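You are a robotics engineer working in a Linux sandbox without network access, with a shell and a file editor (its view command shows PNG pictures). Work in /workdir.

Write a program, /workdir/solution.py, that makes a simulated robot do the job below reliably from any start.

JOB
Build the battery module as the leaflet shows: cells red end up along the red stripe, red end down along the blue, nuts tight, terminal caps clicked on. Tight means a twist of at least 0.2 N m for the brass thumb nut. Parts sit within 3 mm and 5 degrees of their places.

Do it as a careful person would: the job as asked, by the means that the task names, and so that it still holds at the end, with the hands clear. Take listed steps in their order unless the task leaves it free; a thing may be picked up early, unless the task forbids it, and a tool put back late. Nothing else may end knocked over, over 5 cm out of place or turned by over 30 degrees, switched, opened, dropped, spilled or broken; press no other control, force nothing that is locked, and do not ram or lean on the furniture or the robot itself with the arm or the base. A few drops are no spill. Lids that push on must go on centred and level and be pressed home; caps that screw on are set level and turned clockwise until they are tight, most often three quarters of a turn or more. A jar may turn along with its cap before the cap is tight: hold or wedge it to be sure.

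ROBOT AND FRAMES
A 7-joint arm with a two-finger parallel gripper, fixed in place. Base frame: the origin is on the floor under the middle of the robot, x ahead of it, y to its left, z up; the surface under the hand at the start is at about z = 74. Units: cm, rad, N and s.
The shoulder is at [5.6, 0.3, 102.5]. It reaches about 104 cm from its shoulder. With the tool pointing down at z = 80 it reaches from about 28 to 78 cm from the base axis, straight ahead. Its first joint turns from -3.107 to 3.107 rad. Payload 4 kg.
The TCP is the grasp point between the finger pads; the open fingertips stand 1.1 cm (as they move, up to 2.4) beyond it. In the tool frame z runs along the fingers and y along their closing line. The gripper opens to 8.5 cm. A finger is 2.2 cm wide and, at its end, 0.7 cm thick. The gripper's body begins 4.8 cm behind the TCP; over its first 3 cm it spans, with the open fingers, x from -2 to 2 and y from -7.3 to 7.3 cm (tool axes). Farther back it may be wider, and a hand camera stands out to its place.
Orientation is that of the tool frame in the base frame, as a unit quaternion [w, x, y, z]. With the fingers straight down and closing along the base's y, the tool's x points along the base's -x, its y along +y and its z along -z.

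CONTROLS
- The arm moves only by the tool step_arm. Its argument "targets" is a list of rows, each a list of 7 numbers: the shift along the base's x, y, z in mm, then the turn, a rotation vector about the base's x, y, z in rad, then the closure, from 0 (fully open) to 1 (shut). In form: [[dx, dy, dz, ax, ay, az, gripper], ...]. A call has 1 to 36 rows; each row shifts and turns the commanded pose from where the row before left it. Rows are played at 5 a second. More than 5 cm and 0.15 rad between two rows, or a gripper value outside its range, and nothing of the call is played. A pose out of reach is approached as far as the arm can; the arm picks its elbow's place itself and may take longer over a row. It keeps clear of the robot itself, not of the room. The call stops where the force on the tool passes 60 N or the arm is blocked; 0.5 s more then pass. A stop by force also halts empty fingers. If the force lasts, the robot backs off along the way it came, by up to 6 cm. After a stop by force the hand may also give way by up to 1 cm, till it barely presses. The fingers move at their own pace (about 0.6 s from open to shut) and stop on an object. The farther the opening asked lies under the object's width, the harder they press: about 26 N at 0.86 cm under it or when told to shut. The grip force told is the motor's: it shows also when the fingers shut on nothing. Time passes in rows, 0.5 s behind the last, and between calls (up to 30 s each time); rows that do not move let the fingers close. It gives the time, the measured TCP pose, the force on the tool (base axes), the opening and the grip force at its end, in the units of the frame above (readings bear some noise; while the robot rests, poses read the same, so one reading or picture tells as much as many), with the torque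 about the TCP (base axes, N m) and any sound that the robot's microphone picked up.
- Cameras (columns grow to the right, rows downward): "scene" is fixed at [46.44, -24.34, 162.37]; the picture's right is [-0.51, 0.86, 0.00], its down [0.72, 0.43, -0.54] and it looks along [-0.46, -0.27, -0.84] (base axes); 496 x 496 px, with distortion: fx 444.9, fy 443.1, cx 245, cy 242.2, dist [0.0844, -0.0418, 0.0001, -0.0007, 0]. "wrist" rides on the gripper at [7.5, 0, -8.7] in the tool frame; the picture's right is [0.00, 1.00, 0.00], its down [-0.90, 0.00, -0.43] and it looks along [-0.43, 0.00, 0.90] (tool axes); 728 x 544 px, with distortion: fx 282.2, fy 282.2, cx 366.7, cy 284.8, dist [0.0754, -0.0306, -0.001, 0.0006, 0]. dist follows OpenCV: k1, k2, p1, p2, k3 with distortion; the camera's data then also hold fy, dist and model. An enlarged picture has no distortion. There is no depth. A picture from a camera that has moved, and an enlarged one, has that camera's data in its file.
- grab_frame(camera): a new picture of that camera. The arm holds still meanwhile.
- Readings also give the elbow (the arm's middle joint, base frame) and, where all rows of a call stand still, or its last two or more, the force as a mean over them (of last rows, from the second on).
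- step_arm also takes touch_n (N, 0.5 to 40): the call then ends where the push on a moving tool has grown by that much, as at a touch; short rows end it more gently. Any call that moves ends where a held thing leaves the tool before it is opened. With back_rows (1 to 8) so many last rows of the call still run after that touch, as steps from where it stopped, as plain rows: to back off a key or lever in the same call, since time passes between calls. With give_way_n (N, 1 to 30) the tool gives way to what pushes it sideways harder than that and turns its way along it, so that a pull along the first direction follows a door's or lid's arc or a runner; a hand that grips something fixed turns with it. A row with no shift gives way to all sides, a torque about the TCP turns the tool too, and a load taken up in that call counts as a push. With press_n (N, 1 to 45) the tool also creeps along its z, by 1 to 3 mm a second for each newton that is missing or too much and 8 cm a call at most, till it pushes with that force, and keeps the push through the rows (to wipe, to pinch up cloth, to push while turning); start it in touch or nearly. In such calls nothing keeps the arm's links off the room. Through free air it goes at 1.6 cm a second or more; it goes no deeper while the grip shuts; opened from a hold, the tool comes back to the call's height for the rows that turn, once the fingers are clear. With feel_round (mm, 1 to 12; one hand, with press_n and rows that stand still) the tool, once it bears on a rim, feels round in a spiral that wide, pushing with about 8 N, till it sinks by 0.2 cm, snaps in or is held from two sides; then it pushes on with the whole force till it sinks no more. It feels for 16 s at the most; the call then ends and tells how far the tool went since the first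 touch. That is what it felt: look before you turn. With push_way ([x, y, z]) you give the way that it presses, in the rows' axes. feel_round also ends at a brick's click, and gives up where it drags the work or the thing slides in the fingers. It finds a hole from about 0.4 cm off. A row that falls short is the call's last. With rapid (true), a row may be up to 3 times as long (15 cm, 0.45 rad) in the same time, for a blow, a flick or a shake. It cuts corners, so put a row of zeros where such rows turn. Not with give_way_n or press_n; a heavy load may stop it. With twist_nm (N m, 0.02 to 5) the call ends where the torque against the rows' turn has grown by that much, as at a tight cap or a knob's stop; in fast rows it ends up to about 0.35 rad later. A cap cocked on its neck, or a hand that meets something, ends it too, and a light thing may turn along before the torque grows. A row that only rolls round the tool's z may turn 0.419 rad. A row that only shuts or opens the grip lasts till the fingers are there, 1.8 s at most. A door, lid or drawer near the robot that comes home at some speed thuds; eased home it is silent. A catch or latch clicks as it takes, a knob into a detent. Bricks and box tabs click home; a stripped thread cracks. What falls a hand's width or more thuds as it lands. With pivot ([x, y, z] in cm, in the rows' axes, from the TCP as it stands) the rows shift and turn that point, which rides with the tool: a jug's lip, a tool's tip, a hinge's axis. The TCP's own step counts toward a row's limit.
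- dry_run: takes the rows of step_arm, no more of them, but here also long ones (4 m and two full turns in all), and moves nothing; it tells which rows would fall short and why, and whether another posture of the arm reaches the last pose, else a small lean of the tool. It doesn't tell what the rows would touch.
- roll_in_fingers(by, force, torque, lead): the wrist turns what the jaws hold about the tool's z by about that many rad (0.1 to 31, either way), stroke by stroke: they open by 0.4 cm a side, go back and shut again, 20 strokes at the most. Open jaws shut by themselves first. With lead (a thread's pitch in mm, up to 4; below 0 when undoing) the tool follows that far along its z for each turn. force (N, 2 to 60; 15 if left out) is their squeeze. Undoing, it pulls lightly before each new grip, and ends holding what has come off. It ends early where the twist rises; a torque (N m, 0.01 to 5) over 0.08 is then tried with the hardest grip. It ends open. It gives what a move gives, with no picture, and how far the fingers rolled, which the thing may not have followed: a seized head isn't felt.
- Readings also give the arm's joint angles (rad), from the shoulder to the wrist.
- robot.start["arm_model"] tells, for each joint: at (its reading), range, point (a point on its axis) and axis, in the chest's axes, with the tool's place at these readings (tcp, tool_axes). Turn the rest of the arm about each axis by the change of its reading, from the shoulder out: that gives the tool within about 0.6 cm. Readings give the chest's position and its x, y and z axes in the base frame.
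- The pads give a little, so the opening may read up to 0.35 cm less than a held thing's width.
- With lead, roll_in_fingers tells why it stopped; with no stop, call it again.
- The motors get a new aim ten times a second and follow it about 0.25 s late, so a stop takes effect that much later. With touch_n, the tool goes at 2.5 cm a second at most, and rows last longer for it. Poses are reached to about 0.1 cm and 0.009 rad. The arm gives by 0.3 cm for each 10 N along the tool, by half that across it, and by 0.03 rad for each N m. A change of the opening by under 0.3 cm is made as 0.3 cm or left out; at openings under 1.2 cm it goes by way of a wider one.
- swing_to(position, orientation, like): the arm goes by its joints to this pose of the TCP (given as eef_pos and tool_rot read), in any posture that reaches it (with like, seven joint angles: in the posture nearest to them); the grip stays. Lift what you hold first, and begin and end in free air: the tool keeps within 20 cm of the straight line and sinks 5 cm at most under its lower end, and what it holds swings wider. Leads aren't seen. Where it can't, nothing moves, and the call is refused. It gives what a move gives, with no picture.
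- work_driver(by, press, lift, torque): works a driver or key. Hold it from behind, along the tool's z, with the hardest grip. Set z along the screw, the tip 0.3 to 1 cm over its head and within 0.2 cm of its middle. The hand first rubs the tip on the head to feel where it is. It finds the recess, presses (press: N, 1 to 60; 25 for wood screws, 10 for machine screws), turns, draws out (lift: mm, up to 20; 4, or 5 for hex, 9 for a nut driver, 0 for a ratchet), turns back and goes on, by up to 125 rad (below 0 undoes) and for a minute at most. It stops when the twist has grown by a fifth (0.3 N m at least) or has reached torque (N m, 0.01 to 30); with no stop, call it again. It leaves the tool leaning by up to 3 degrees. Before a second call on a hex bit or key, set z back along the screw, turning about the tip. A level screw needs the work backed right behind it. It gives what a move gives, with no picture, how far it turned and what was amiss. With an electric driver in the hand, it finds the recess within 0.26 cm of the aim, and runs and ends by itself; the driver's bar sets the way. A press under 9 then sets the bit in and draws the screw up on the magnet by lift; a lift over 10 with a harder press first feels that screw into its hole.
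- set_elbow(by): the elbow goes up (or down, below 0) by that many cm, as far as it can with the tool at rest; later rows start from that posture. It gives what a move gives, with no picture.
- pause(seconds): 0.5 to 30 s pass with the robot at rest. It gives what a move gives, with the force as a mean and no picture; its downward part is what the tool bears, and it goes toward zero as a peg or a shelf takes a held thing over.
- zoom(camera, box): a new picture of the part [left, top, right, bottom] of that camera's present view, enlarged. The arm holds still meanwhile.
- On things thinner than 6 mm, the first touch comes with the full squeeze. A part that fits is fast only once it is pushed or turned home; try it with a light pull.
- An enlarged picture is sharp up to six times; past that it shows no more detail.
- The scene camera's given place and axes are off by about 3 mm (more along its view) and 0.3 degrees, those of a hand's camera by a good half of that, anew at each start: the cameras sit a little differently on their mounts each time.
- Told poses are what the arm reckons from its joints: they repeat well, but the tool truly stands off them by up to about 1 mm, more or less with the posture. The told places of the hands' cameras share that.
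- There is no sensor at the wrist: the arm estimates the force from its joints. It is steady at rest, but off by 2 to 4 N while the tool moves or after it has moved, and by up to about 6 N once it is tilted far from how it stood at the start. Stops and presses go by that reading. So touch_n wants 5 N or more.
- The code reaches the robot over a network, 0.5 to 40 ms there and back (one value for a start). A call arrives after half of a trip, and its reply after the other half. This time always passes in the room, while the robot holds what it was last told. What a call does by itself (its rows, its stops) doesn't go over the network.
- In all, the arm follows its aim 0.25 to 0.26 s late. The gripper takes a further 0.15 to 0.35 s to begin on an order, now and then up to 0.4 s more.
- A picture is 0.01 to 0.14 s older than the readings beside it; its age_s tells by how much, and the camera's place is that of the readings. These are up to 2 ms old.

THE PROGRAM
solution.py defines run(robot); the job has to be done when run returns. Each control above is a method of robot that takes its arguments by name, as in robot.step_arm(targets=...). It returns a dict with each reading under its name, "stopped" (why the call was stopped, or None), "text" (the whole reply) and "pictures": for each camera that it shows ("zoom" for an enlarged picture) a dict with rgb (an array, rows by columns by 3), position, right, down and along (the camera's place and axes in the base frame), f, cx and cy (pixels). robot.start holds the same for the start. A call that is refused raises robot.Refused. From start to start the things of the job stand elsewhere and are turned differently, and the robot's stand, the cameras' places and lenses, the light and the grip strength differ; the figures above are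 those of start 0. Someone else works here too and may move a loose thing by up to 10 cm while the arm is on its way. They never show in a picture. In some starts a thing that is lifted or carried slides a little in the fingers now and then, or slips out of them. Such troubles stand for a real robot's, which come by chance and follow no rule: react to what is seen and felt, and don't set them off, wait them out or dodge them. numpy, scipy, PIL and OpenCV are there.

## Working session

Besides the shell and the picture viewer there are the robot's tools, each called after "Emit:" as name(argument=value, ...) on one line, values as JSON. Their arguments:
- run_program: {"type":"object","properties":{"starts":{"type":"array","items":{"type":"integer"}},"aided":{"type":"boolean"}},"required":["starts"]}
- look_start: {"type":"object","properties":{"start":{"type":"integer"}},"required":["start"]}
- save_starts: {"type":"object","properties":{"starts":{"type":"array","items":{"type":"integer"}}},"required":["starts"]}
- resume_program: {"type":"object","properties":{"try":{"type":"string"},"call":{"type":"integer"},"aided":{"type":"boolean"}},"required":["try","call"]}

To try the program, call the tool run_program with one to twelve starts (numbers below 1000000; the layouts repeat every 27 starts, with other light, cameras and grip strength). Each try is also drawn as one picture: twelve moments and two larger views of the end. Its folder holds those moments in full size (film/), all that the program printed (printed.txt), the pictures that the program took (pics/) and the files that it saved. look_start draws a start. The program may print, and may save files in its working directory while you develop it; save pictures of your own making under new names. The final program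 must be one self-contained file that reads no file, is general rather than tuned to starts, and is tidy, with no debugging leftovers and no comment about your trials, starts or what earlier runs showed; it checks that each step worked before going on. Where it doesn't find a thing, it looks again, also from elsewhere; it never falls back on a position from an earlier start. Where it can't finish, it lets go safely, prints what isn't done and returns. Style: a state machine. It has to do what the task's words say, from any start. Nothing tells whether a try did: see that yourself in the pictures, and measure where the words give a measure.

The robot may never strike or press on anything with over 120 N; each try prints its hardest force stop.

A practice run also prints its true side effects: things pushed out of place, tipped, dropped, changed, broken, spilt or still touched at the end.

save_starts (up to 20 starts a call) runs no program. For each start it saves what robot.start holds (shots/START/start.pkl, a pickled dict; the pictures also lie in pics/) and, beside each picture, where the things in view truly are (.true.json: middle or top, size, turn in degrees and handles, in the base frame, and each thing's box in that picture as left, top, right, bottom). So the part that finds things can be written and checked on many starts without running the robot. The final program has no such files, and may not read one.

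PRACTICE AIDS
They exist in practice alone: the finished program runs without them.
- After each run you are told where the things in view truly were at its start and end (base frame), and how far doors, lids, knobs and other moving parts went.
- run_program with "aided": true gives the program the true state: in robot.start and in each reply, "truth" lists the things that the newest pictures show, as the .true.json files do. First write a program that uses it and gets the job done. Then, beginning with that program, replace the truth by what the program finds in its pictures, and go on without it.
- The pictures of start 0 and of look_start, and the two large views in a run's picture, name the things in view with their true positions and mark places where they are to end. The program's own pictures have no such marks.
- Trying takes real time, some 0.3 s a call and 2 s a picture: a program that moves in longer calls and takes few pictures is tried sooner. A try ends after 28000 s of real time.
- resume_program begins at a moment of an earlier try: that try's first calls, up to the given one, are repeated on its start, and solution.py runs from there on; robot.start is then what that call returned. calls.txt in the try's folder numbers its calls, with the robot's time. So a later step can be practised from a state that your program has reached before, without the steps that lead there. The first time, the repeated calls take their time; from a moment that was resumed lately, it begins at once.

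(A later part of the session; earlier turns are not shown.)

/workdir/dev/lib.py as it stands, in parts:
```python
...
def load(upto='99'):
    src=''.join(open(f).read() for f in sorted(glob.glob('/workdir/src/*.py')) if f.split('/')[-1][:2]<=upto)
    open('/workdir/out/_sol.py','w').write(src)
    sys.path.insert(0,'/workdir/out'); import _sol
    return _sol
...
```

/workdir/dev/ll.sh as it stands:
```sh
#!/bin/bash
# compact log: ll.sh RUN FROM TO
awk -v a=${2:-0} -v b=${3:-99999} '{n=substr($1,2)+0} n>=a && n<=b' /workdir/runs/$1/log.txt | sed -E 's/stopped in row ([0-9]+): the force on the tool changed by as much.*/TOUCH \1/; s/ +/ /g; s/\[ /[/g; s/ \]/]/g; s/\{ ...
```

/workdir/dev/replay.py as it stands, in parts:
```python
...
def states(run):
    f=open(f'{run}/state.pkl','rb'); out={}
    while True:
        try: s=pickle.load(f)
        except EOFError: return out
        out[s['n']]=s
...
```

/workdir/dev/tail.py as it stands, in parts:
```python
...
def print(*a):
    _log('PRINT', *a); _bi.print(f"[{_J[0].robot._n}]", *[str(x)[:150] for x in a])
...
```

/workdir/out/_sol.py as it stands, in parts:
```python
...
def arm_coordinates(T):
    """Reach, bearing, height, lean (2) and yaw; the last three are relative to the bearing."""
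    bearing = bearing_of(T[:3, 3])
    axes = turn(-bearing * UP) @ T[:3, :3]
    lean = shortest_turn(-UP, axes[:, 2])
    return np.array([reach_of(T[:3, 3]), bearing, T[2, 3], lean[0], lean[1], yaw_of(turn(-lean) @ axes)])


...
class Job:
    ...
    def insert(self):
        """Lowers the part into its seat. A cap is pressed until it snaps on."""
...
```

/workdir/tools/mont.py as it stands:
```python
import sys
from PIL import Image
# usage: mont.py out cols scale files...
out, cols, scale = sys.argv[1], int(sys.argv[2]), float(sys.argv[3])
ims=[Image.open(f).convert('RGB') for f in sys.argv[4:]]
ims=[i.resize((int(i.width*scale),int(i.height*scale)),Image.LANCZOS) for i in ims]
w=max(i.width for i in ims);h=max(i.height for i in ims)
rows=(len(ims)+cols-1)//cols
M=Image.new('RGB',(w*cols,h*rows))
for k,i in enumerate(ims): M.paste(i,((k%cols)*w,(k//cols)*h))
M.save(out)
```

View /workdir/out/m.png

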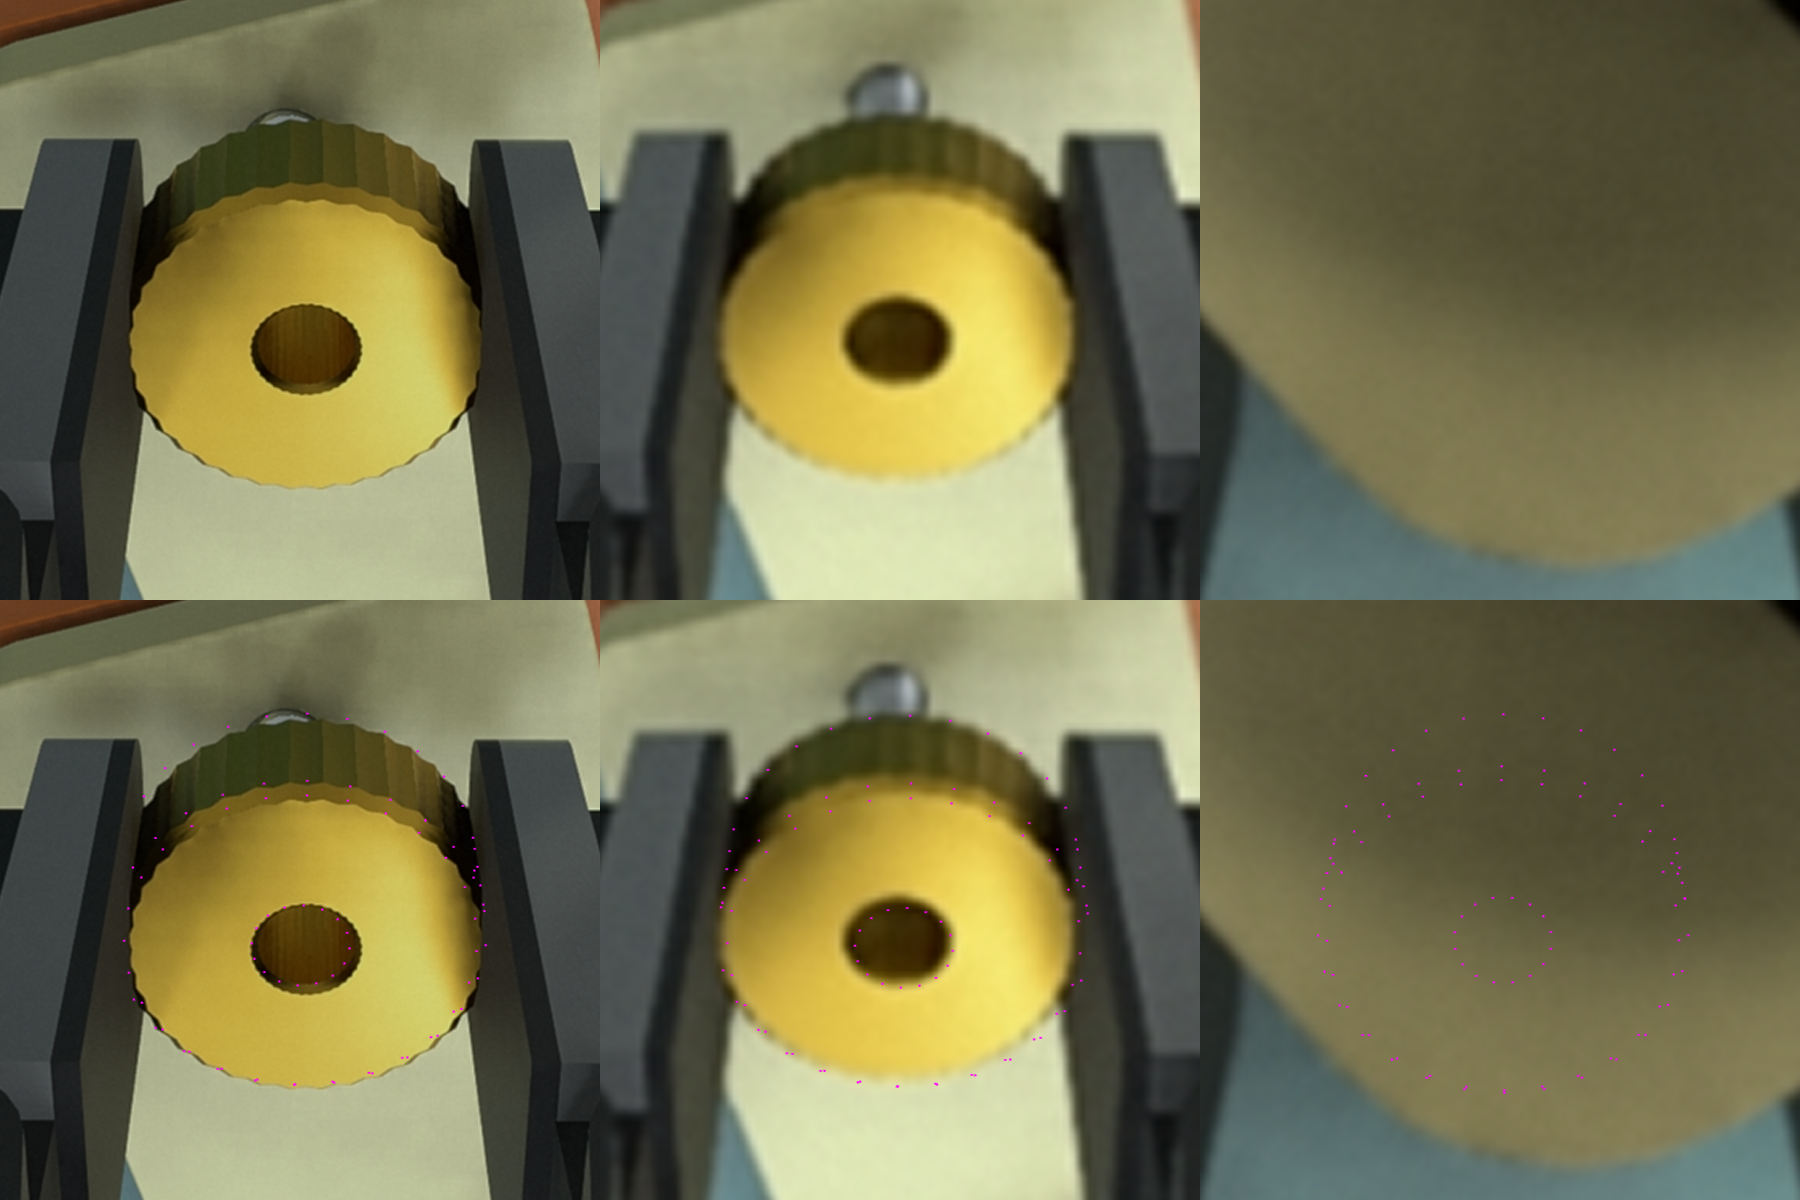

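```bash
cd /workdir && grep -n "STATE choose second nut" runs/012_start7/log.txt | head -3; n=$(grep "STATE choose second nut" runs/012_start7/log.txt | head -1 | sed -E 's/\[([0-9]+) .*/\1/'); dev/ll.sh 012_start7 $n $((n+32)) | cut -c1-150; echo; dev/ll.sh 012_start2 0 14
```

```text
612:[360 702s] STATE choose second nut
[360 702s] update 360 0.4s
[360 702s] fit 360 module sup 0.73 sh 0.86 d [-0.026 0.004 0.024] r [0.001 0. -0.001] at [65.296 -14.716 74.024]
[360 702s] fit 360 nut sup 0.81 sh 1.00 d [0.02 -0.015 0.002] r [0.004 0.004 0.] at [58.129 -17.206 83.125]
[360 702s] STATE choose second nut
[360 702s] STATE take second nut
[361 702s] 19r [-7.237 -0.689 -4.516] p [55.53, -17.47, 88.27] F [1.7, 0.1, 0.3] w 8.51 
[362 706s] 9r [-4.602 -0.369 -3.47] p [55.4, -17.53, 88.29] F [2.3, 0.7, -0.8] w 8.51 
[363 707s] 9r [-4.472 -0.309 -3.49] p [55.25, -17.53, 88.3] F [2.1, 0.2, -1.4] w 8.51 
[364 707s] 9r [-4.322 -0.309 -3.5] p [55.11, -17.55, 88.21] F [1.3, -0.2, -0.9] w 8.51 
[365 708s] update 365 0.3s
[365 708s] STATE take second nut
[366 708s] 12r [-4.235 -0.239 -3.41] p [55.01, -17.48, 88.2] F [1.6, 0.3, 0.6] w 8.51 
[367 710s] 9r [-4.135 -0.309 -3.4] p [54.96, -17.43, 88.23] F [1.5, 0.4, 1.1] w 8.51 
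[368 710s] 9r [-4.085 -0.359 -3.43] p [54.96, -17.44, 88.22] F [1.5, 0.2, 1.0] w 8.51 
[369 711s] 9r [-4.085 -0.349 -3.42] p [54.96, -17.43, 88.22] F [1.4, 0.2, 1.3] w 8.51 
[370 712s] update 370 0.3s
[370 712s] STATE take second nut
[371 712s] 12r [-4.183 -0.476 -3.42] p [54.96, -17.43, 88.22] F [1.3, 0.2, 1.1] w 8.51 
[372 716s] 9r [-4.183 -0.476 -3.42] p [54.79, -17.44, 88.21] F [1.6, -0.5, 0.1] w 8.51 
[373 717s] 9r [-4.013 -0.466 -3.41] p [54.73, -17.53, 88.23] F [1.8, -0.1, -0.6] w 8.51 
[374 718s] 9r [-3.953 -0.376 -3.43] p [54.61, -17.57, 88.13] F [1.2, -0.3, 0.0] w 8.51 
[375 718s] update 375 0.3s
[375 718s] STATE take second nut
[376 718s] 12r [-3.857 -0.343 -3.33] p [54.61, -17.57, 88.13] F [1.1, -0.3, -0.3] w 8.51 
[377 723s] 9r [-3.857 -0.343 -3.33] p [54.47, -17.54, 88.13] F [1.7, 0.0, 0.3] w 8.51 
[378 723s] 9r [-3.717 -0.373 -3.33] p [54.35, -17.54, 88.12] F [1.2, -0.4, 0.8] w 8.51 
[379 724s] 9r [-3.597 -0.373 -3.32] p [54.31, -17.6, 88.07] F [2.0, -0.4, 0.9] w 8.51 
[380 725s] update 380 0.3s
[380 725s] STATE take second nut
[381 725s] 12r [-3.456 -0.186 -3.27] p [54.32, -17.6, 88.08] F [2.0, -0.4, 0.7] w 8.51 
[382 726s] 9r [-3.466 -0.186 -3.28] p [54.32, -17.6, 88.08] F [1.9, -0.6, 0.7] w 8.51 
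[383 727s] 9r [-3.466 -0.186 -3.28] p [54.32, -17.6, 88.09] F [2.1, -0.7, 0.6] w 8.51 
[384 728s] 9r [-3.466 -0.186 -3.29] p [54.32, -17.6, 88.08] F [2.0, -0.5, 0.7] w 8.51 
[385 729s] update 385 0.3s
[385 729s] STATE take second nut
[386 729s] 12r [-3.453 -0.178 -3.28] p [54.32, -17.6, 88.09] F [2.1, -0.3, 0.5] w 8.51 
[387 730s] 9r [-3.453 -0.178 -3.29] p [54.32, -17.6, 88.09] F [2.0, -0.5, 0.7] w 8.51 
[388 731s] 9r [-3.453 -0.178 -3.29] p [54.32, -17.6, 88.09] F [1.9, -0.6, 0.7] w 8.51 
[389 732s] 9r [-3.453 -0.178 -3.29] p [54.32, -17.6, 88.09] F [1.9, -0.5, 0.8] w 8.51 
[390 732s] update 390 0.3s
[390 732s] STATE take second nut
[391 732s] 12r [-3.453 -0.178 -3.29] p [54.32, -17.6, 88.09] F [1.8, -0.5, 0.7] w 8.51 
[392 734s] 9r [-3.453 -0.178 -3.29] p [54.32, -17.6, 88.09] F [1.7, -0.7, 0.8] w 8.51 

[1 0s] STATE survey 
[2 0s] 2r [0. 0. 0.] p [14.31, -43.68, 103.04] F [-0.1, -0.1, 0.2] w 8.52 
[3 1s] swing_to p [7.96, -43.92, 108.02] F [1.0, 1.2, 0.6] w 8.52 
[4 7s] 1r [0.034 -0.035 -0.02] p [8.04, -43.96, 107.99] F [0.6, 2.1, 2.0] w 8.52 
[5 7s] update 5 1.9s gone [] new ['leaflet[64.5 -69.8]', 'base[45.2 -58.9]', 'frame[30.4 -70.2]', 'clamp[35.9 -77.6]', 'cell[28.3 -39.8]', 'bar[24.7 -58.3]', 'cooler[21.5 -34.6]', 'bar[54.3 
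[6 7s] 10r [26.508 10.456 0.005] p [34.58, -33.46, 108.0] F [-1.1, 2.6, 1.1] w 8.52 
[7 12s] update 7 1.9s gone ['cooler[21.5 -34.6]', 'bar[54.3 -32.2]'] new ['tray[55.4 -27.4]', 'cell[55.2 -33.2]', 'cell[59.8 -23.6]', 'cell[58.3 -26.8]', 'cell[56.8 -30.]', 'cell[54.1 -24.7]
[7 12s] STATE choose 
[7 12s] STATE move_base 
[8 12s] 12r [10.812 -25.058 -23.2] p [45.33, -58.63, 84.76] F [0.5, 0.4, -0.4] w 8.52 
[9 19s] update 9 1.2s
[9 19s] STATE choose 
[9 19s] STATE move_base 
[10 19s] 4r [0.13 -0.193 -5.971] p [45.48, -58.79, 78.88] F [0.1, 2.3, 0.6] w 7.6 
[11 23s] 4r [-0.002 0.006 -1.535] T9 p [45.47, -58.75, 77.24] F [-0.9, 2.0, 0.9] w 7.6 
[12 24s] fit 12 base sup 0.36 sh 0.71 d [0.197 0.005 -0.] r [-0. -0. -0.007] at [45.674 -58.772 74.]
[12 24s] PRINT Setback in move_base: the part is not between the fingers
[12 24s] STATE recover 
[13 24s] 4r [-0.27 0.401 9.609] p [45.21, -58.33, 86.88] F [0.4, 1.3, -0.1] w 7.6 
[14 25s] 2r [0. 0. 0.] p [45.21, -58.33, 86.87] F [0.2, 1.3, 0.6] w 8.52 
```

```bash
cd /workdir && dev/ll.sh 012_start3 150 197 | grep -v "fit.*sup 0.[0-3]" | cut -c1-160
```

```text
[150 259s] fit 150 cell sup 0.87 sh 0.79 d [-0.007 -0.003 -0.] r [0. -0. 0.] at [67.438 -30.3 74.4]
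[151 259s] 2r [0. 0. 0.] p [67.48, -30.34, 81.74] F [-0.2, 0.1, -1.0] w 1.8 
[152 261s] 5r [0. 0. 7.2] p [67.45, -30.3, 88.9] F [-0.4, -0.9, -1.5] w 1.8 
[152 262s] STATE bring cell 1 on the red side
[153 262s] 33r [-20.763 -19.963 3.198] p [46.67, -50.3, 92.17] F [0.1, -1.1, -2.8] w 1.8 
[154 270s] fit 154 cell sup 0.89 sh 0.95 d [-0.001 0.048 -0.012] r [0.008 0.007 -0.] at [46.645 -50.316 84.842]
[154 270s] fit 154 cell sup 0.89 sh 0.95 d [-0.018 0.049 0.008] r [0.008 0.009 -0.] at [46.652 -50.313 84.822]
[154 270s] update 154 0.8s
[154 270s] STATE align cell 1 on the red side
[155 270s] 1r [0.17 -0.183 0.015] p [46.88, -50.45, 92.17] F [-0.6, -0.1, -0.2] w 1.8 
[156 271s] 14r [-0.016 -0.007 -6.692] T9 p [46.87, -50.46, 85.44] F [-0.9, -0.6, -0.1] w 1.8 
[157 275s] fit 157 cell sup 0.66 sh 0.93 d [-0.007 0.019 -0.037] r [-0.005 -0.002 -0.] at [46.855 -50.339 78.15]
[157 275s] fit 157 cell sup 0.70 sh 0.93 d [-0.069 0.018 0.033] r [-0.007 0.003 -0.] at [46.874 -50.311 78.079]
[157 275s] fit 157 module sup 0.76 sh 0.42 d [-0.056 -0.019 -0.001] r [0.001 0.001 -0.001] at [48.364 -46.34 73.999]
[158 275s] 1r [-0.177 0.11 -0.04] p [46.67, -50.36, 85.42] F [0.5, 0.4, -1.3] w 1.8 
[158 276s] STATE insert cell 1 on the red side
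[159 276s] 15r [-0.003 0.006 -2.941] T10 p [46.64, -50.38, 82.8] F [-2.0, -0.2, 4.3] w 1.8 
[159 279s] STATE release cell 1 on the red side
[159 279s] left 0.01 in hand [0.012 0.053 7.291] [-0.005 0.002 -1.]
[160 279s] 2r [0. 0. 0.] p [46.63, -50.38, 82.81] F [-0.1, -1.4, -1.7] w 2.32 
[160 281s] STATE verify cell 1 on the red side
[161 281s] 3r [0. 0. 6.934] p [46.65, -50.36, 89.28] F [0.6, -0.7, -1.7] w 2.32 
[162 282s] 2r [0. 0. 0.] p [46.66, -50.39, 89.3] F [-0.3, -0.3, -1.3] w 8.53 
[163 283s] update 163 0.7s
[163 283s] fit 163 module sup 0.74 sh 1.00 d [0.001 0.012 -0.024] r [0. 0. -0.001] at [48.36 -46.345 73.976]
[163 283s] fit 163 cell sup 0.79 sh 0.79 d [0.054 -0.038 0.12] r [0. -0.012 -0.] at [46.692 -50.318 75.596]
[163 283s] STATE choose cell 2 on the red side
[163 283s] STATE take cell 2 on the red side
[164 283s] 11r [22.622 23.161 -2.566] p [69.29, -27.14, 86.75] F [0.0, -0.1, -2.6] w 8.53 
[165 288s] update 165 0.7s
[165 288s] STATE take cell 2 on the red side
[166 288s] 3r [-0.047 -0.076 0.] p [69.26, -27.33, 86.79] F [-0.7, -1.8, -1.8] w 3.16 
[167 291s] 10r [-0.011 0.043 -4.994] T9 p [69.24, -27.3, 81.75] F [-2.5, -0.2, -2.4] w 3.16 
[168 294s] fit 168 cell sup 0.81 sh 0.79 d [-0.027 -0.014 -0.] r [0. -0. 0.] at [69.211 -27.257 74.4]
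[169 294s] 2r [0. 0. 0.] p [69.24, -27.3, 81.79] F [-2.5, -0.2, -2.1] w 1.84 
[170 295s] 5r [0. 0. 7.2] p [69.23, -27.3, 88.95] F [-0.1, -2.7, -2.8] w 1.84 
[170 297s] STATE bring cell 2 on the red side
[171 297s] 12r [-20.689 -21.327 3.223] p [48.61, -48.6, 92.24] F [-0.8, -0.1, -1.6] w 1.84 
[172 300s] fit 172 cell sup 0.89 sh 1.00 d [-0.002 0.008 0.038] r [-0.001 0.004 0.] at [48.625 -48.571 84.812]
[172 300s] fit 172 cell sup 0.87 sh 1.00 d [-0.04 0.008 0.082] r [-0.001 0.008 -0.] at [48.635 -48.562 84.768]
[172 300s] update 172 0.8s
[172 300s] STATE align cell 2 on the red side
[173 300s] 1r [0.095 -0.213 0.025] p [48.66, -48.83, 92.21] F [1.0, 0.2, -1.8] w 1.84 
[174 301s] 14r [0.006 0.009 -6.647] T9 p [48.68, -48.85, 85.62] F [-0.8, 0.6, -1.1] w 1.84 
[175 305s] fit 175 cell sup 0.75 sh 0.92 d [0.004 0.082 -0.062] r [-0.004 0.047 0.] at [48.474 -48.902 78.259]
[175 305s] fit 175 cell sup 0.73 sh 0.92 d [0.014 0.081 -0.073] r [-0.005 0.05 0.] at [48.453 -48.92 78.271]
[175 305s] fit 175 module sup 0.67 sh 0.49 d [0.011 0.077 0.017] r [-0. 0.002 0.001] at [48.366 -46.334 74.017]
[176 305s] 1r [0.033 -0.024 -0.049] p [48.75, -48.79, 85.61] F [-1.4, 0.7, -0.6] w 1.84 
[177 306s] 1r [-0.022 -0.023 -0.041] p [48.7, -48.85, 85.53] F [-1.0, 0.0, -1.3] w 1.84 
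[178 306s] fit 178 cell sup 0.74 sh 0.96 d [0.008 -0.027 -0.001] r [0.003 0.003 -0.] at [48.72 -48.776 78.169]
[178 306s] fit 178 cell sup 0.70 sh 0.95 d [0.026 -0.028 -0.02] r [0.003 0.005 0.] at [48.699 -48.793 78.188]
[178 306s] fit 178 module sup 0.65 sh 0.49 d [-0.009 0.066 0.03] r [0. 0.002 0.002] at [48.346 -46.344 74.03]
[179 306s] 1r [-0.161 0.163 0.01] p [48.58, -48.68, 85.63] F [-1.1, 0.3, -1.1] w 1.84 
[180 307s] 1r [-0.019 -0. -0.045] p [48.52, -48.74, 85.48] F [-0.3, 0.3, -0.7] w 1.84 
[181 308s] 1r [0.011 0.03 0.03] p [48.53, -48.74, 85.5] F [-0.3, 0.3, -0.8] w 1.84 
[181 309s] STATE insert cell 2 on the red side
[182 309s] 15r [0.001 0.03 -2.93] T10 p [48.58, -48.72, 84.91] F [1.0, -0.5, -1.9] w 1.84 TOUCH 9
[183 311s] 1r [-0.038 0.04 0.63] p [48.45, -48.69, 85.46] F [2.0, 0.0, -1.4] w 1.84 
[183 312s] STATE align cell 2 on the red side
[184 312s] 1r [0.179 -0.145 0.04] p [48.62, -48.82, 85.49] F [-0.5, 0.0, -2.2] w 1.84 
[185 313s] 1r [0.028 -0.005 0.025] T9 p [48.71, -48.78, 85.64] F [-0.6, -0.7, -2.2] w 1.84 
[186 314s] fit 186 cell sup 0.77 sh 1.00 d [-0.004 -0.027 -0.013] r [-0.006 -0.012 0.] at [48.799 -48.614 78.293]
[186 314s] fit 186 cell sup 0.58 sh 0.96 d [0.255 -0.017 -0.267] r [-0.018 0.03 0.] at [48.368 -48.889 78.55]
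[186 314s] fit 186 module sup 0.66 sh 0.50 d [0.011 0.079 0.006] r [-0.001 0.001 -0.] at [48.365 -46.331 74.006]
[187 314s] 1r [-0.144 0.206 -0.033] p [48.52, -48.57, 85.55] F [-0.1, 1.3, -2.2] w 1.84 
[187 314s] STATE insert cell 2 on the red side
[188 314s] 16r [0.003 -0.029 -3.062] T13 p [48.53, -48.65, 84.93] F [-1.4, -0.7, -1.0] w 1.84 TOUCH 10
[189 317s] 1r [0.001 0.026 0.576] p [48.63, -48.55, 85.49] F [-0.6, -0.3, -1.6] w 1.84 
[189 318s] STATE align cell 2 on the red side
[190 318s] 1r [0.083 -0.187 0.008] p [48.67, -48.76, 85.46] F [0.4, -1.3, -2.4] w 1.84 
[191 318s] 1r [-0.003 -0.007 0.023] T9 p [48.67, -48.76, 85.53] F [-1.1, 0.1, -1.6] w 1.84 
[192 319s] fit 192 cell sup 0.81 sh 0.94 d [0.006 0.038 0.016] r [-0.007 -0.012 -0.] at [48.782 -48.562 78.166]
[192 319s] fit 192 cell sup 0.63 sh 0.93 d [0.118 0.038 -0.09] r [-0.013 0.013 0.] at [48.563 -48.708 78.271]
[192 319s] fit 192 module sup 0.67 sh 0.50 d [0.023 0.101 -0.022] r [-0.001 0.001 -0.001] at [48.377 -46.309 73.978]
[193 319s] 1r [-0.081 0.168 -0.01] p [48.52, -48.56, 85.52] F [-1.1, -1.0, -1.2] w 1.84 
[194 320s] 1r [0.031 -0.023 -0.012] p [48.53, -48.55, 85.5] F [-1.0, -1.0, -1.2] w 1.84 
[194 321s] STATE insert cell 2 on the red side
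[195 321s] 16r [0.023 -0.029 -3.132] T16 p [48.53, -48.67, 84.89] F [-1.3, -1.8, -1.1] w 1.84 TOUCH 10
[196 323s] 1r [0.053 0.065 0.606] p [48.66, -48.52, 85.45] F [0.1, -0.7, -2.3] w 1.84 
[196 324s] PRINT Setback in insert: the part does not go in
[196 324s] STATE recover cell 2 on the red side
[197 324s] 3r [0. 0. 7.397] p [48.56, -48.49, 92.87] F [-1.5, -0.6, -3.0] w 1.84 
[197 325s] STATE set_down cell 2 on the red side
```

```bash
cd /workdir && python tools/mont.py out/m.png 2 1 runs/012_start3/v0175.jpg runs/012_start3/v0192.jpg runs/012_start3/v0172.jpg runs/012_start2/v0012.jpg; grep -n "joint angles" -r runs/012_start7/calls.txt | head -2; sed -n 355,362p runs/012_start7/calls.txt | cut -c1-200; ls runs/012_start7 | grep -v "^v0\|^v1\|snap"
```

```text
355 698.5 s roll_in_fingers
356 699.4 s step_arm
357 700.3 s step_arm
358 702.0 s step_arm
359 702.0 s grab_frame
360 705.9 s step_arm
361 706.6 s step_arm
362 707.3 s step_arm
calls.txt
film
film.png
log.txt
pics
printed.txt
solution.py
state.pkl
```

View /workdir/out/m.png

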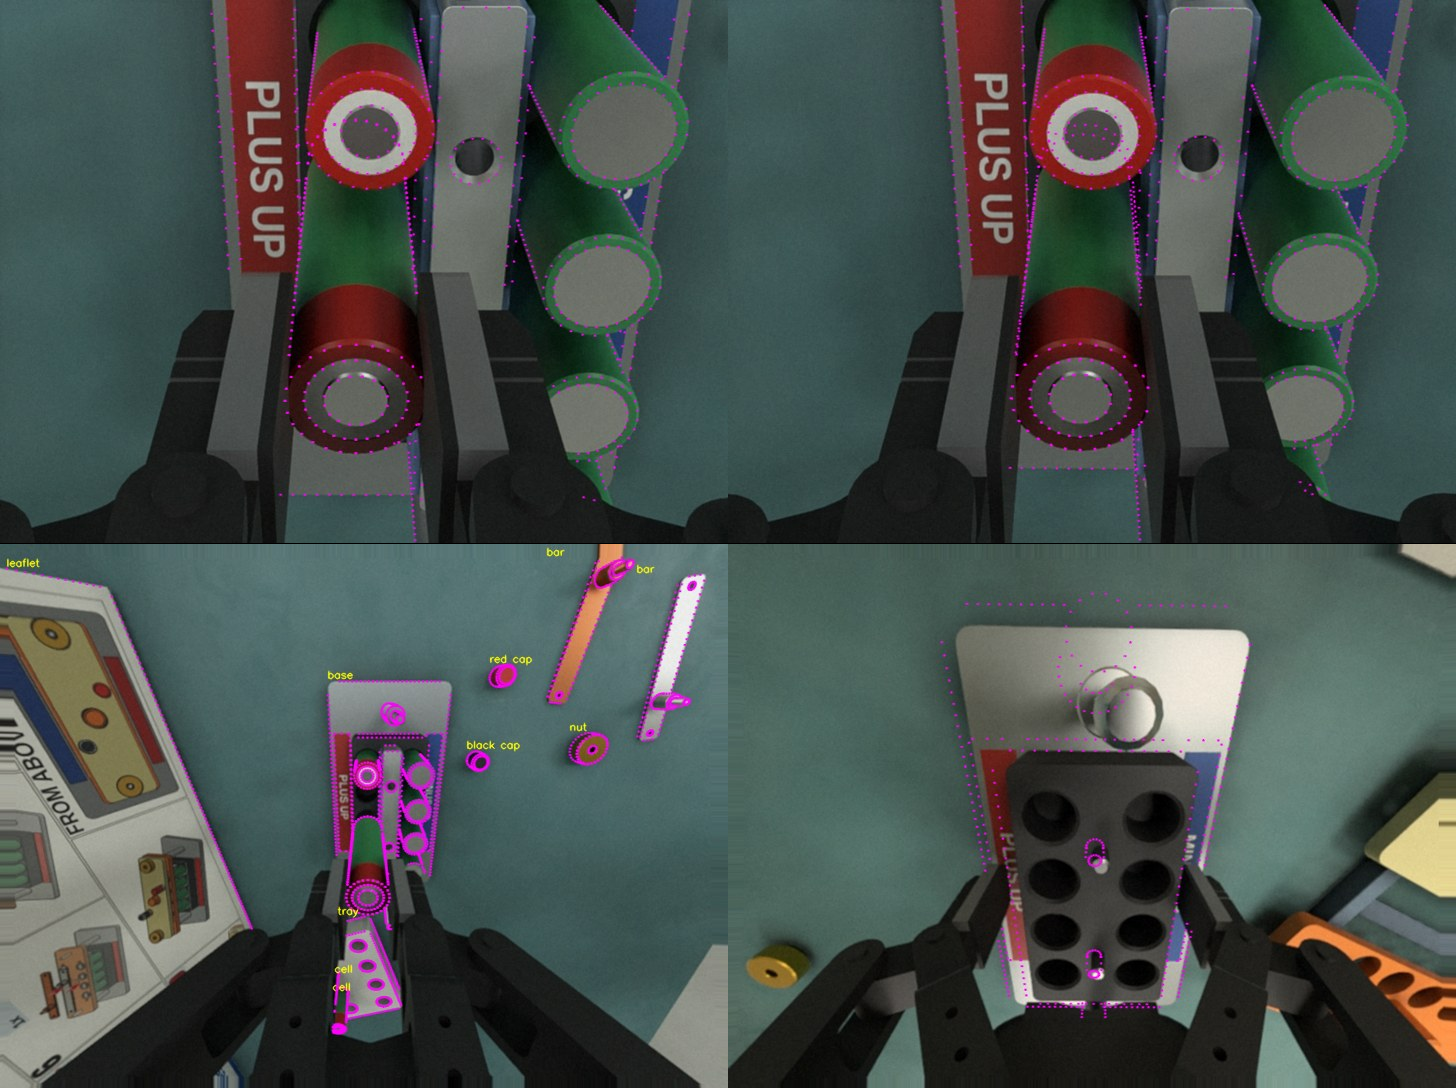

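```bash
cd /workdir && ls runs/012_start7/film; python tools/mont.py out/m.png 3 1 $(ls runs/012_start7/film/*.png | sed -n '7,9p'); python - <<'E'
import sys; sys.path.insert(0,'dev')
from lib import *; import replay
S=load(); st=replay.states('runs/012_start7')
for n in sorted(st):
    if 340<n<400: print(n,S.arm_coordinates(st[n]['tool']).round(2))
E
dev/ll.sh 012_start7 350 359 | cut -c1-170
```

```text
00_0s.png
01_43s.png
02_80s.png
03_137s.png
04_207s.png
05_289s.png
06_402s.png
07_560s.png
08_816s.png
09_1004s.png
10_1172s.png
11_1332s.png
343 [ 4.62e+01 -6.00e-02  7.66e+01  0.00e+00  0.00e+00  3.20e-01]
348 [54.89 -0.32 87.74  0.   -0.   -1.97]
351 [54.88 -0.32 87.11 -0.    0.   -1.98]
360 [ 5.490e+01 -3.200e-01  8.926e+01  0.000e+00 -1.000e-02  2.910e+00]
365 [ 5.215e+01 -3.400e-01  8.821e+01  0.000e+00 -1.000e-02  2.290e+00]
370 [ 5.197e+01 -3.400e-01  8.822e+01  0.000e+00 -1.000e-02  2.280e+00]
375 [ 5.169e+01 -3.500e-01  8.813e+01  1.000e-02 -1.000e-02  2.260e+00]
380 [ 5.142e+01 -3.500e-01  8.807e+01  1.000e-02 -2.000e-02  2.250e+00]
385 [ 5.143e+01 -3.500e-01  8.808e+01  1.000e-02 -2.000e-02  2.250e+00]
390 [ 5.143e+01 -3.500e-01  8.809e+01  1.000e-02 -2.000e-02  2.250e+00]
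395 [ 5.143e+01 -3.500e-01  8.809e+01  1.000e-02 -2.000e-02  2.250e+00]
[350 574s] 2r [-0.029 0.001 -0.568] T9 p [58.11, -17.2, 87.11] F [2.1, -0.2, 0.6] w 2.55 
[351 575s] fit 351 nut sup 0.51 sh 0.94 d [-0.031 0.053 0.007] r [0. 0. -0.] at [58.136 -17.114 84.481]
[351 575s] fit 351 nut sup 0.58 sh 0.94 d [-0.107 0.048 0.102] r [0.008 -0.018 0.] at [58.206 -17.052 84.386]
[351 575s] fit 351 nut sup 0.58 sh 0.94 d [-0.107 0.048 0.103] r [0.008 -0.318 -0.001] at [58.206 -17.052 84.385]
[351 575s] fit 351 nut sup 0.57 sh 0.94 d [-0.108 0.048 0.103] r [0.008 0.281 0.001] at [58.207 -17.051 84.385]
[351 575s] fit 351 nut sup 0.35 sh 0.94 d [-0.065 0.054 0.005] r [-0.004 0.302 0.004] at [57.687 -17.612 84.829]
[351 575s] fit 351 nut sup 0.49 sh 0.99 d [-0.708 0.057 0.477] r [-0.001 0.045 -0.] at [58.895 -16.246 84.144]
[351 575s] fit 351 nut sup 0.33 sh 0.93 d [-0.117 0.046 0.061] r [0.001 0.03 -0.001] at [57.722 -17.593 84.792]
[351 575s] fit 351 nut sup 0.30 sh 0.99 d [0.239 0.061 -0.261] r [0. 0.34 0.] at [58.268 -16.951 84.884]
[351 575s] fit 351 module sup 0.60 sh 0.36 d [0.045 0.053 -0.019] r [0.004 0.003 -0.001] at [65.353 -14.646 73.981]
[352 575s] 1r [0.105 -0.058 0.] p [58.19, -17.25, 87.13] F [0.5, -1.3, -0.4] w 2.55 
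[353 576s] 1r [-0.012 0.002 0.021] p [58.17, -17.23, 87.12] F [1.0, -1.0, -0.1] w 2.55 
[353 576s] STATE screw first nut
[353 576s] left 1.40 in hand [-0.094 0.038 2.629] [-0.001 0.001 -1.]
[354 576s] 11r [-0.005 -0.003 -1.074] T6 p [58.15, -17.2, 86.26] F [2.3, 0.0, 0.9] w 2.55 TOUCH 11
[355 579s] roll_in_fingers {'by': 27.0, 'force': 15, 'lead': 1.0} p [58.1, -17.17, 86.05] F [1.2, -0.8, -0.2] w 3.89 {'fingers rolled': 13.963, 'strokes': 5} 
[356 639s] roll_in_fingers {'by': 13.037, 'force': 15, 'lead': 1.0} p [58.17, -17.21, 85.91] F [2.0, -1.1, -0.2] w 3.8 {'fingers rolled': 12.566, 'strokes': 5} 
[356 698s] STATE release first nut
[356 698s] left 0.19 in hand [-0.094 0.038 2.629] [-0.001 0.001 -1.]
[357 698s] 2r [0. 0. 0.] p [58.17, -17.21, 85.9] F [1.9, -1.4, -0.1] w 3.8 
[357 699s] STATE verify first nut
[358 699s] 2r [0. 0. 3.372] p [58.16, -17.09, 89.35] F [0.4, -0.9, -0.9] w 3.8 
[359 700s] 2r [0. 0. 0.] p [58.14, -17.19, 89.26] F [0.1, -0.6, -0.2] w 8.51 
```

View /workdir/out/m.png

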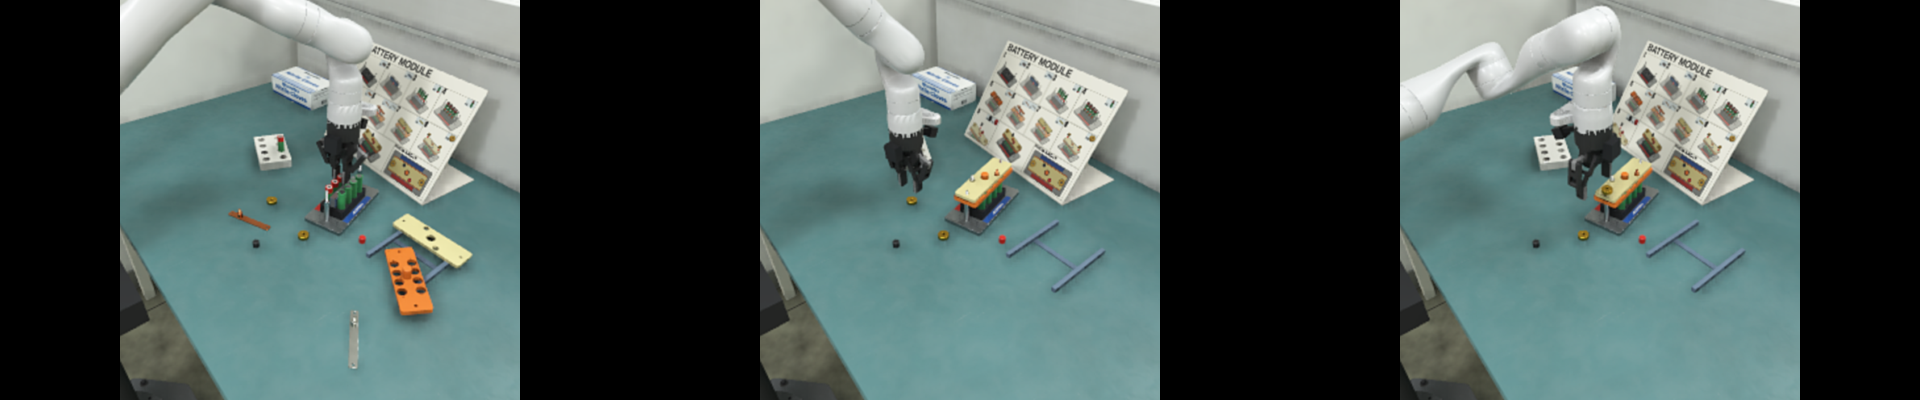

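```bash
cd /workdir && dev/ll.sh 012_start7 130 140 | cut -c1-200; echo; dev/ll.sh 012_start0 217 226 | cut -c1-200; grep -h "left the tool" runs/01*/log.txt | cut -c1-170; python - <<'E'
import pickle
s=pickle.load(open('shots/0/start.pkl','rb'))
print(s.keys()); print(s['arm_model'])
E
```

```text
[130 219s] 3r [0.021 0.045 0.] p [52.09, 28.17, 86.4] F [1.4, -0.2, -0.8] w 3.24 
[131 221s] 11r [0.009 0.002 -5.016] T9 p [52.04, 28.24, 81.34] F [0.4, -0.8, 0.0] w 3.24 
[132 224s] fit 132 cell sup 0.81 sh 1.00 d [-0.074 0.121 0.] r [0. 0. -0.] at [52.035 28.295 80.5]
[133 224s] 2r [0. 0. 0.] p [52.04, 28.24, 81.35] F [0.5, -0.7, 0.3] w 1.84 
[134 225s] 5r [0. 0. 7.2] p [52.07, 28.26, 88.51] F [0.8, 0.6, 0.4] w 0.87 stopped in row 5: the held thing left the tool; the commanded pose is now the measured one ['heard: thud'] 
[134 227s] PRINT Setback in take: stopped in row 5: the held thing left the tool; the commanded pose is now the measured one
[134 227s] STATE recover cell 4 on the blue side
[135 227s] 2r [0. 0. 0.] p [52.08, 28.25, 88.53] F [0.8, 0.4, 0.5] w 8.51 
[136 228s] update 136 0.9s gone [] new ['cell[48.7 21.8]'] missing {}
[136 228s] STATE choose cell 4 on the blue side
[136 228s] STATE take cell 4 on the blue side
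[137 228s] 3r [-3.362 -6.413 -3.71] p [48.66, 21.82, 84.82] F [1.6, -0.8, -0.6] w 8.51 
[138 231s] update 138 0.9s
[138 231s] STATE take cell 4 on the blue side
[139 231s] 4r [0.037 -0.047 -3.715] p [48.75, 21.79, 81.11] F [1.3, -0.4, 1.0] w 3.2 
[140 233s] 10r [-0.015 -0.002 -4.508] T9 p [48.76, 21.74, 76.58] F [0.5, -0.7, -1.1] w 3.2 

[217 346s] 10r [0.033 -0.015 -4.948] T9 p [30.31, -65.39, 81.9] F [-0.3, -0.6, 0.3] w 3.2 
[218 349s] fit 218 cell sup 0.84 sh 0.79 d [-0.034 -0.011 -0.] r [0. -0. 0.] at [30.462 -65.46 74.4]
[219 349s] 2r [0. 0. 0.] p [30.34, -65.35, 81.92] F [-0.1, 0.4, 1.0] w 1.84 
[220 350s] 5r [0. 0. 7.2] p [30.3, -65.33, 87.26] F [0.2, 0.4, -0.6] w 0.84 stopped in row 4: the held thing left the tool; the commanded pose is now the measured one 
[220 352s] PRINT Setback in take: stopped in row 4: the held thing left the tool; the commanded pose is now the measured one
[220 352s] STATE recover cell 4 on the red side
[221 352s] 1r [0. 0. 0.785] p [30.3, -65.33, 88.1] F [0.0, 0.6, -1.3] w 0.84 
[222 352s] 2r [0. 0. 0.] p [30.29, -65.33, 88.09] F [0.1, 0.6, -1.3] w 8.52 
[223 354s] update 223 0.8s gone [] new ['cell[30.5 -65.5]'] missing {}
[223 354s] STATE choose cell 4 on the red side
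[223 354s] STATE take cell 4 on the red side
[224 354s] 3r [0.06 -0.055 0.] p [30.34, -65.45, 88.06] F [-0.5, 0.9, -1.9] w 3.2 
[225 357s] 13r [0.01 0.033 -6.184] T9 p [30.37, -65.39, 81.77] F [-0.3, 0.6, -0.8] w 3.2 
[226 360s] fit 226 cell sup 0.84 sh 0.79 d [-0.044 -0.017 -0.] r [0. -0. 0.] at [30.466 -65.482 74.4]
[117 193s]   5r [0.  0.  7.2]  p [47.8, 14.97, 83.67] F [0.7, -0.6, 0.1] w 0.85 stopped in row 5: the held thing left the tool; the commanded pose is now the measured one
[117 194s] PRINT Setback in take: stopped in row 5: the held thing left the tool; the commanded pose is now the measured one
[220 350s]   5r [0.  0.  7.2]  p [30.3, -65.33, 87.26] F [0.2, 0.4, -0.6] w 0.84 stopped in row 4: the held thing left the tool; the commanded pose is now the measured on
[220 352s] PRINT Setback in take: stopped in row 4: the held thing left the tool; the commanded pose is now the measured one
[134 225s]   5r [0.  0.  7.2]  p [52.07, 28.26, 88.51] F [0.8, 0.6, 0.4] w 0.87 stopped in row 5: the held thing left the tool; the commanded pose is now the measured one
[134 227s] PRINT Setback in take: stopped in row 5: the held thing left the tool; the commanded pose is now the measured one
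dict_keys(['stopped', 'text', 'time_s', 'eef_pos', 'tool_rot', 'ft_force', 'moment', 'grip_width', 'finger_force', 'joint angles', 'elbow', 'chest position', 'chest axes', 'pictures', 'arm_model'])
{'at': [-2.23158, 0.25883, 0.00052, 1.59139, -0.00052, 1.29102, -0.91001], 'range': [[-3.05433, 3.05433], [-2.19911, 2.19911], [-3.05433, 3.05433], [0.03491, 2.53073], [-3.05433, 3.05433], [-2.04204, 2.04204], [-3.05433, 3.05433]], 'point': [[6.0, 0.0, -12.84], [5.58, 0.33, 0.0], [1.77, -3.53, 20.34], [-1.03, -8.17, 40.67], [-12.84, -24.38, 34.93], [-19.08, -32.42, 32.01], [-19.06, -32.44, 15.26]], 'axis': [[0.0, 0.0, 1.0], [0.7895, -0.6137, 0.0], [0.1571, 0.2021, -0.9667], [0.7892, -0.6142, -0.0001], [0.5904, 0.7586, 0.2757], [0.7891, -0.6143, 0.0003], [0.0, 0.0005, 1.0]], 'slides': [False, False, False, False, False, False, False], 'tcp': [-19.06, -32.45, 1.06], 'tool_axes': [[-1.0, 0.0006, 0.0], [0.0006, 1.0, -0.0005], [0.0, -0.0005, -1.0]]}
```

```bash
cd /workdir && for r in 012_start9 012_start10 012_start0 012_start7; do echo $r; grep -A1 "STATE release\|STATE screw" runs/$r/log.txt | grep -v "^--" | paste - - | sed -E 's/\[[0-9]+ [0-9]+s\]//g; s/STATE//; s/ +/ /g' | grep -v "cell" | cut -c1-120; done; grep "roll_in\|snap" runs/012_start10/log.txt runs/012_start9/log.txt | cut -c1-260
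```

```text
012_start9
 release cooling plate	 left 0.04 in hand [ 0.007 -0.018 2.923] [ 0.004 -0.001 -1. ]
 release upper frame	 left 0.05 in hand [-0.023 -0.044 3.628] [ 0.005 0.002 -1. ]
 release copper bus bar	 left 0.00 in hand [-0.706 2.487 2.916] [-0.005 -0.003 -1. ]
 release nickel bus bar	 left 0.00 in hand [2.645 0.001 2.944] [-0.01 0.001 -1. ]
 release clamp plate	 left -0.01 in hand [ 0.027 -0.03 2.614] [ 0.107 -0.004 -0.994]
 screw first nut	 left 1.47 in hand [-0.078 -0.025 2.476] [-0.001 -0. -1. ]
 release first nut	 left 0.29 in hand [-0.078 -0.025 2.476] [-0.001 -0. -1. ]
 screw second nut	 left 1.57 in hand [ 0.045 -0.021 2.586] [ 0.001 -0. -1. ]
 release second nut	 left 0.15 in hand [ 0.045 -0.021 2.586] [ 0.001 -0. -1. ]
 release red cap	 left 0.10 in hand [ 0.021 -0.036 2.662] [ 0.002 -0. -1. ]
 release black cap	 left 0.02 in hand [-0.002 -0.045 2.629] [ 0.003 -0. -1. ]
012_start10
 release cooling plate	 left -0.01 in hand [-0.525 0.031 3.293] [ 0.329 0.003 -0.944]
 release upper frame	 left 0.08 in hand [-0.28 0.005 3.814] [ 0.108 -0.001 -0.994]
 release copper bus bar	 left -0.09 in hand [-1.271 2.279 3.01 ] [-0.012 -0.006 -1. ]
 release nickel bus bar	 left 0.03 in hand [-0.711 2.479 2.908] [-0.002 0.004 -1. ]
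 release clamp plate	 left -0.07 in hand [-0.129 0.036 2.394] [ 0.325 -0.004 -0.946]
 screw first nut	 left 1.51 in hand [-0.09 -0.061 2.643] [-0.004 -0. -1. ]
 release first nut	 left 0.11 in hand [-0.09 -0.061 2.643] [-0.004 -0. -1. ]
 screw second nut	 left 1.47 in hand [-0.069 0.065 2.693] [-0. 0. -1.]
 release second nut	 left -0.00 in hand [-0.069 0.065 2.693] [-0. 0. -1.]
 release red cap	 left 0.18 in hand [-0.009 -0.023 2.68 ] [ 0.002 -0. -1. ]
 release black cap	 left 0.12 in hand [-0.133 -0.048 2.77 ] [ 0.104 0.001 -0.995]
012_start0
 release cooling plate	 left 0.05 in hand [-0.03 -0.023 2.997] [-0.001 -0.001 -1. ]
 release upper frame	 left 0.04 in hand [-0.027 0.03 4.043] [ 0.006 0. -1. ]
 release copper bus bar	 left 0.08 in hand [-0.717 2.516 2.864] [-0.008 0.01 -1. ]
 release nickel bus bar	 left 0.15 in hand [ 1.287 -2.217 2.832] [ 0.017 -0.01 -1. ]
 release clamp plate	 left -0.01 in hand [-0.085 -0.03 2.204] [ 0.192 0.003 -0.981]
 screw first nut	 left 1.43 in hand [0.003 0.077 2.692] [-0.001 0.001 -1. ]
 release first nut	 left -0.01 in hand [0.003 0.077 2.692] [-0.001 0.001 -1. ]
012_start7
 release cooling plate	 left 0.10 in hand [-0.367 -0.05 3.136] [ 0.192 -0.005 -0.981]
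 release upper frame	 left 0.04 in hand [-0.009 -0.014 3.597] [ 0.004 0.002 -1. ]
 release copper bus bar	 left 0.04 in hand [-0.65 2.51 2.97] [-0.01 0. -1. ]
 release nickel bus bar	 left -0.06 in hand [-0.662 2.492 2.935] [-0.011 -0.005 -1. ]
 release clamp plate	 left 0.01 in hand [-0.227 -0.055 2.337] [ 0.325 0.005 -0.946]
 screw first nut	 left 1.40 in hand [-0.094 0.038 2.629] [-0.001 0.001 -1. ]
 release first nut	 left 0.19 in hand [-0.094 0.038 2.629] [-0.001 0.001 -1. ]
runs/012_start10/log.txt:[347 548s]   roll_in_fingers {'by': 27.0, 'force': 15, 'lead': 1.0} p [45.88, -50.67, 85.94] F [-0.4, -0.1, -1.4] w 3.95   {'fingers rolled': 17.104, 'strokes': 6} 
runs/012_start10/log.txt:[348 613s]   roll_in_fingers {'by': 9.896, 'force': 15, 'lead': 1.0} p [45.89, -50.65, 85.78] F [0.1, -1.7, -0.2] w 3.89   {'fingers rolled': 9.896, 'strokes': 5} 
runs/012_start10/log.txt:[368 692s]   roll_in_fingers {'by': 27.0, 'force': 15, 'lead': 1.0} p [34.9, -61.2, 85.94] F [1.1, -0.5, -1.1] w 3.84   {'fingers rolled': 14.486, 'strokes': 6} 
runs/012_start10/log.txt:[369 753s]   roll_in_fingers {'by': 12.514, 'force': 15, 'lead': 1.0} p [34.85, -61.15, 85.74] F [0.2, -0.7, 0.2] w 3.89   {'fingers rolled': 12.514, 'strokes': 5} 
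runs/012_start10/log.txt:[381 827s]   roll_in_fingers {'by': 15.0, 'force': 15, 'lead': 1.0, 'torque': 0.32} p [34.86, -61.23, 85.49] F [-0.6, -0.5, -0.7] w 3.84 the twist at the wrist rose to the torque asked for  {'fingers rolled': 12.915, 'strokes': 7} 
runs/012_start10/log.txt:[392 911s]   roll_in_fingers {'by': 15.0, 'force': 15, 'lead': 1.0, 'torque': 0.32} p [45.84, -50.64, 85.47] F [0.1, -0.1, -0.1] w 3.89 the twist at the wrist rose to the torque asked for  {'fingers rolled': 8.971, 'strokes': 9} 
runs/012_start10/log.txt:[409 1009s]   12r [-0.005 -0.    -2.335] {'touch_n': 26} p [43.52, -55.46, 86.31] F [-1.9, 2.8, 11.3] w 1.48  ['heard: snap']  
runs/012_start10/log.txt:[428 1034s]   12r [ 0.024 -0.034 -2.338] {'touch_n': 26} p [37.05, -56.39, 86.36] F [-1.2, 2.0, 13.9] w 1.48  ['heard: snap']  
runs/012_start9/log.txt:[310 487s]   roll_in_fingers {'by': 27.0, 'force': 15, 'lead': 1.0} p [-5.94, -57.86, 86.02] F [1.2, 0.2, 1.3] w 3.76   {'fingers rolled': 14.137, 'strokes': 6} 
runs/012_start9/log.txt:[311 548s]   roll_in_fingers {'by': 12.863, 'force': 15, 'lead': 1.0} p [-5.9, -57.8, 85.94] F [-0.1, -0.4, 0.2] w 3.69   {'fingers rolled': 12.863, 'strokes': 6} 
runs/012_start9/log.txt:[440 760s]   roll_in_fingers {'by': 27.0, 'force': 15, 'lead': 1.0} p [6.37, -66.9, 85.99] F [0.1, 1.4, -0.2] w 3.76   {'fingers rolled': 16.232, 'strokes': 6} 
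runs/012_start9/log.txt:[441 825s]   roll_in_fingers {'by': 10.768, 'force': 15, 'lead': 1.0} p [6.35, -66.87, 85.8] F [0.5, 0.1, 0.1] w 3.76   {'fingers rolled': 10.769, 'strokes': 5} 
runs/012_start9/log.txt:[453 896s]   roll_in_fingers {'by': 15.0, 'force': 15, 'lead': 1.0, 'torque': 0.32} p [6.35, -66.92, 85.56] F [0.1, 1.5, -0.4] w 3.76 the twist at the wrist rose to the torque asked for  {'fingers rolled': 13.247, 'strokes': 7} 
runs/012_start9/log.txt:[464 976s]   roll_in_fingers {'by': 15.0, 'force': 15, 'lead': 1.0, 'torque': 0.32} p [-5.88, -57.81, 85.85] F [0.5, 1.3, 0.5] w 3.8 the twist at the wrist rose to the torque asked for  {'fingers rolled': 8.081, 'strokes': 9} 
runs/012_start9/log.txt:[481 1071s]   12r [-0.015 -0.01  -2.338] {'touch_n': 26} p [-0.8, -59.42, 86.33] F [-0.4, 4.0, 13.8] w 1.48  ['heard: snap']  
runs/012_start9/log.txt:[501 1097s]   12r [-0.028 -0.006 -2.306] {'touch_n': 26} p [1.26, -65.35, 86.23] F [-0.3, 3.5, 12.8] w 1.44  ['heard: snap']  
```

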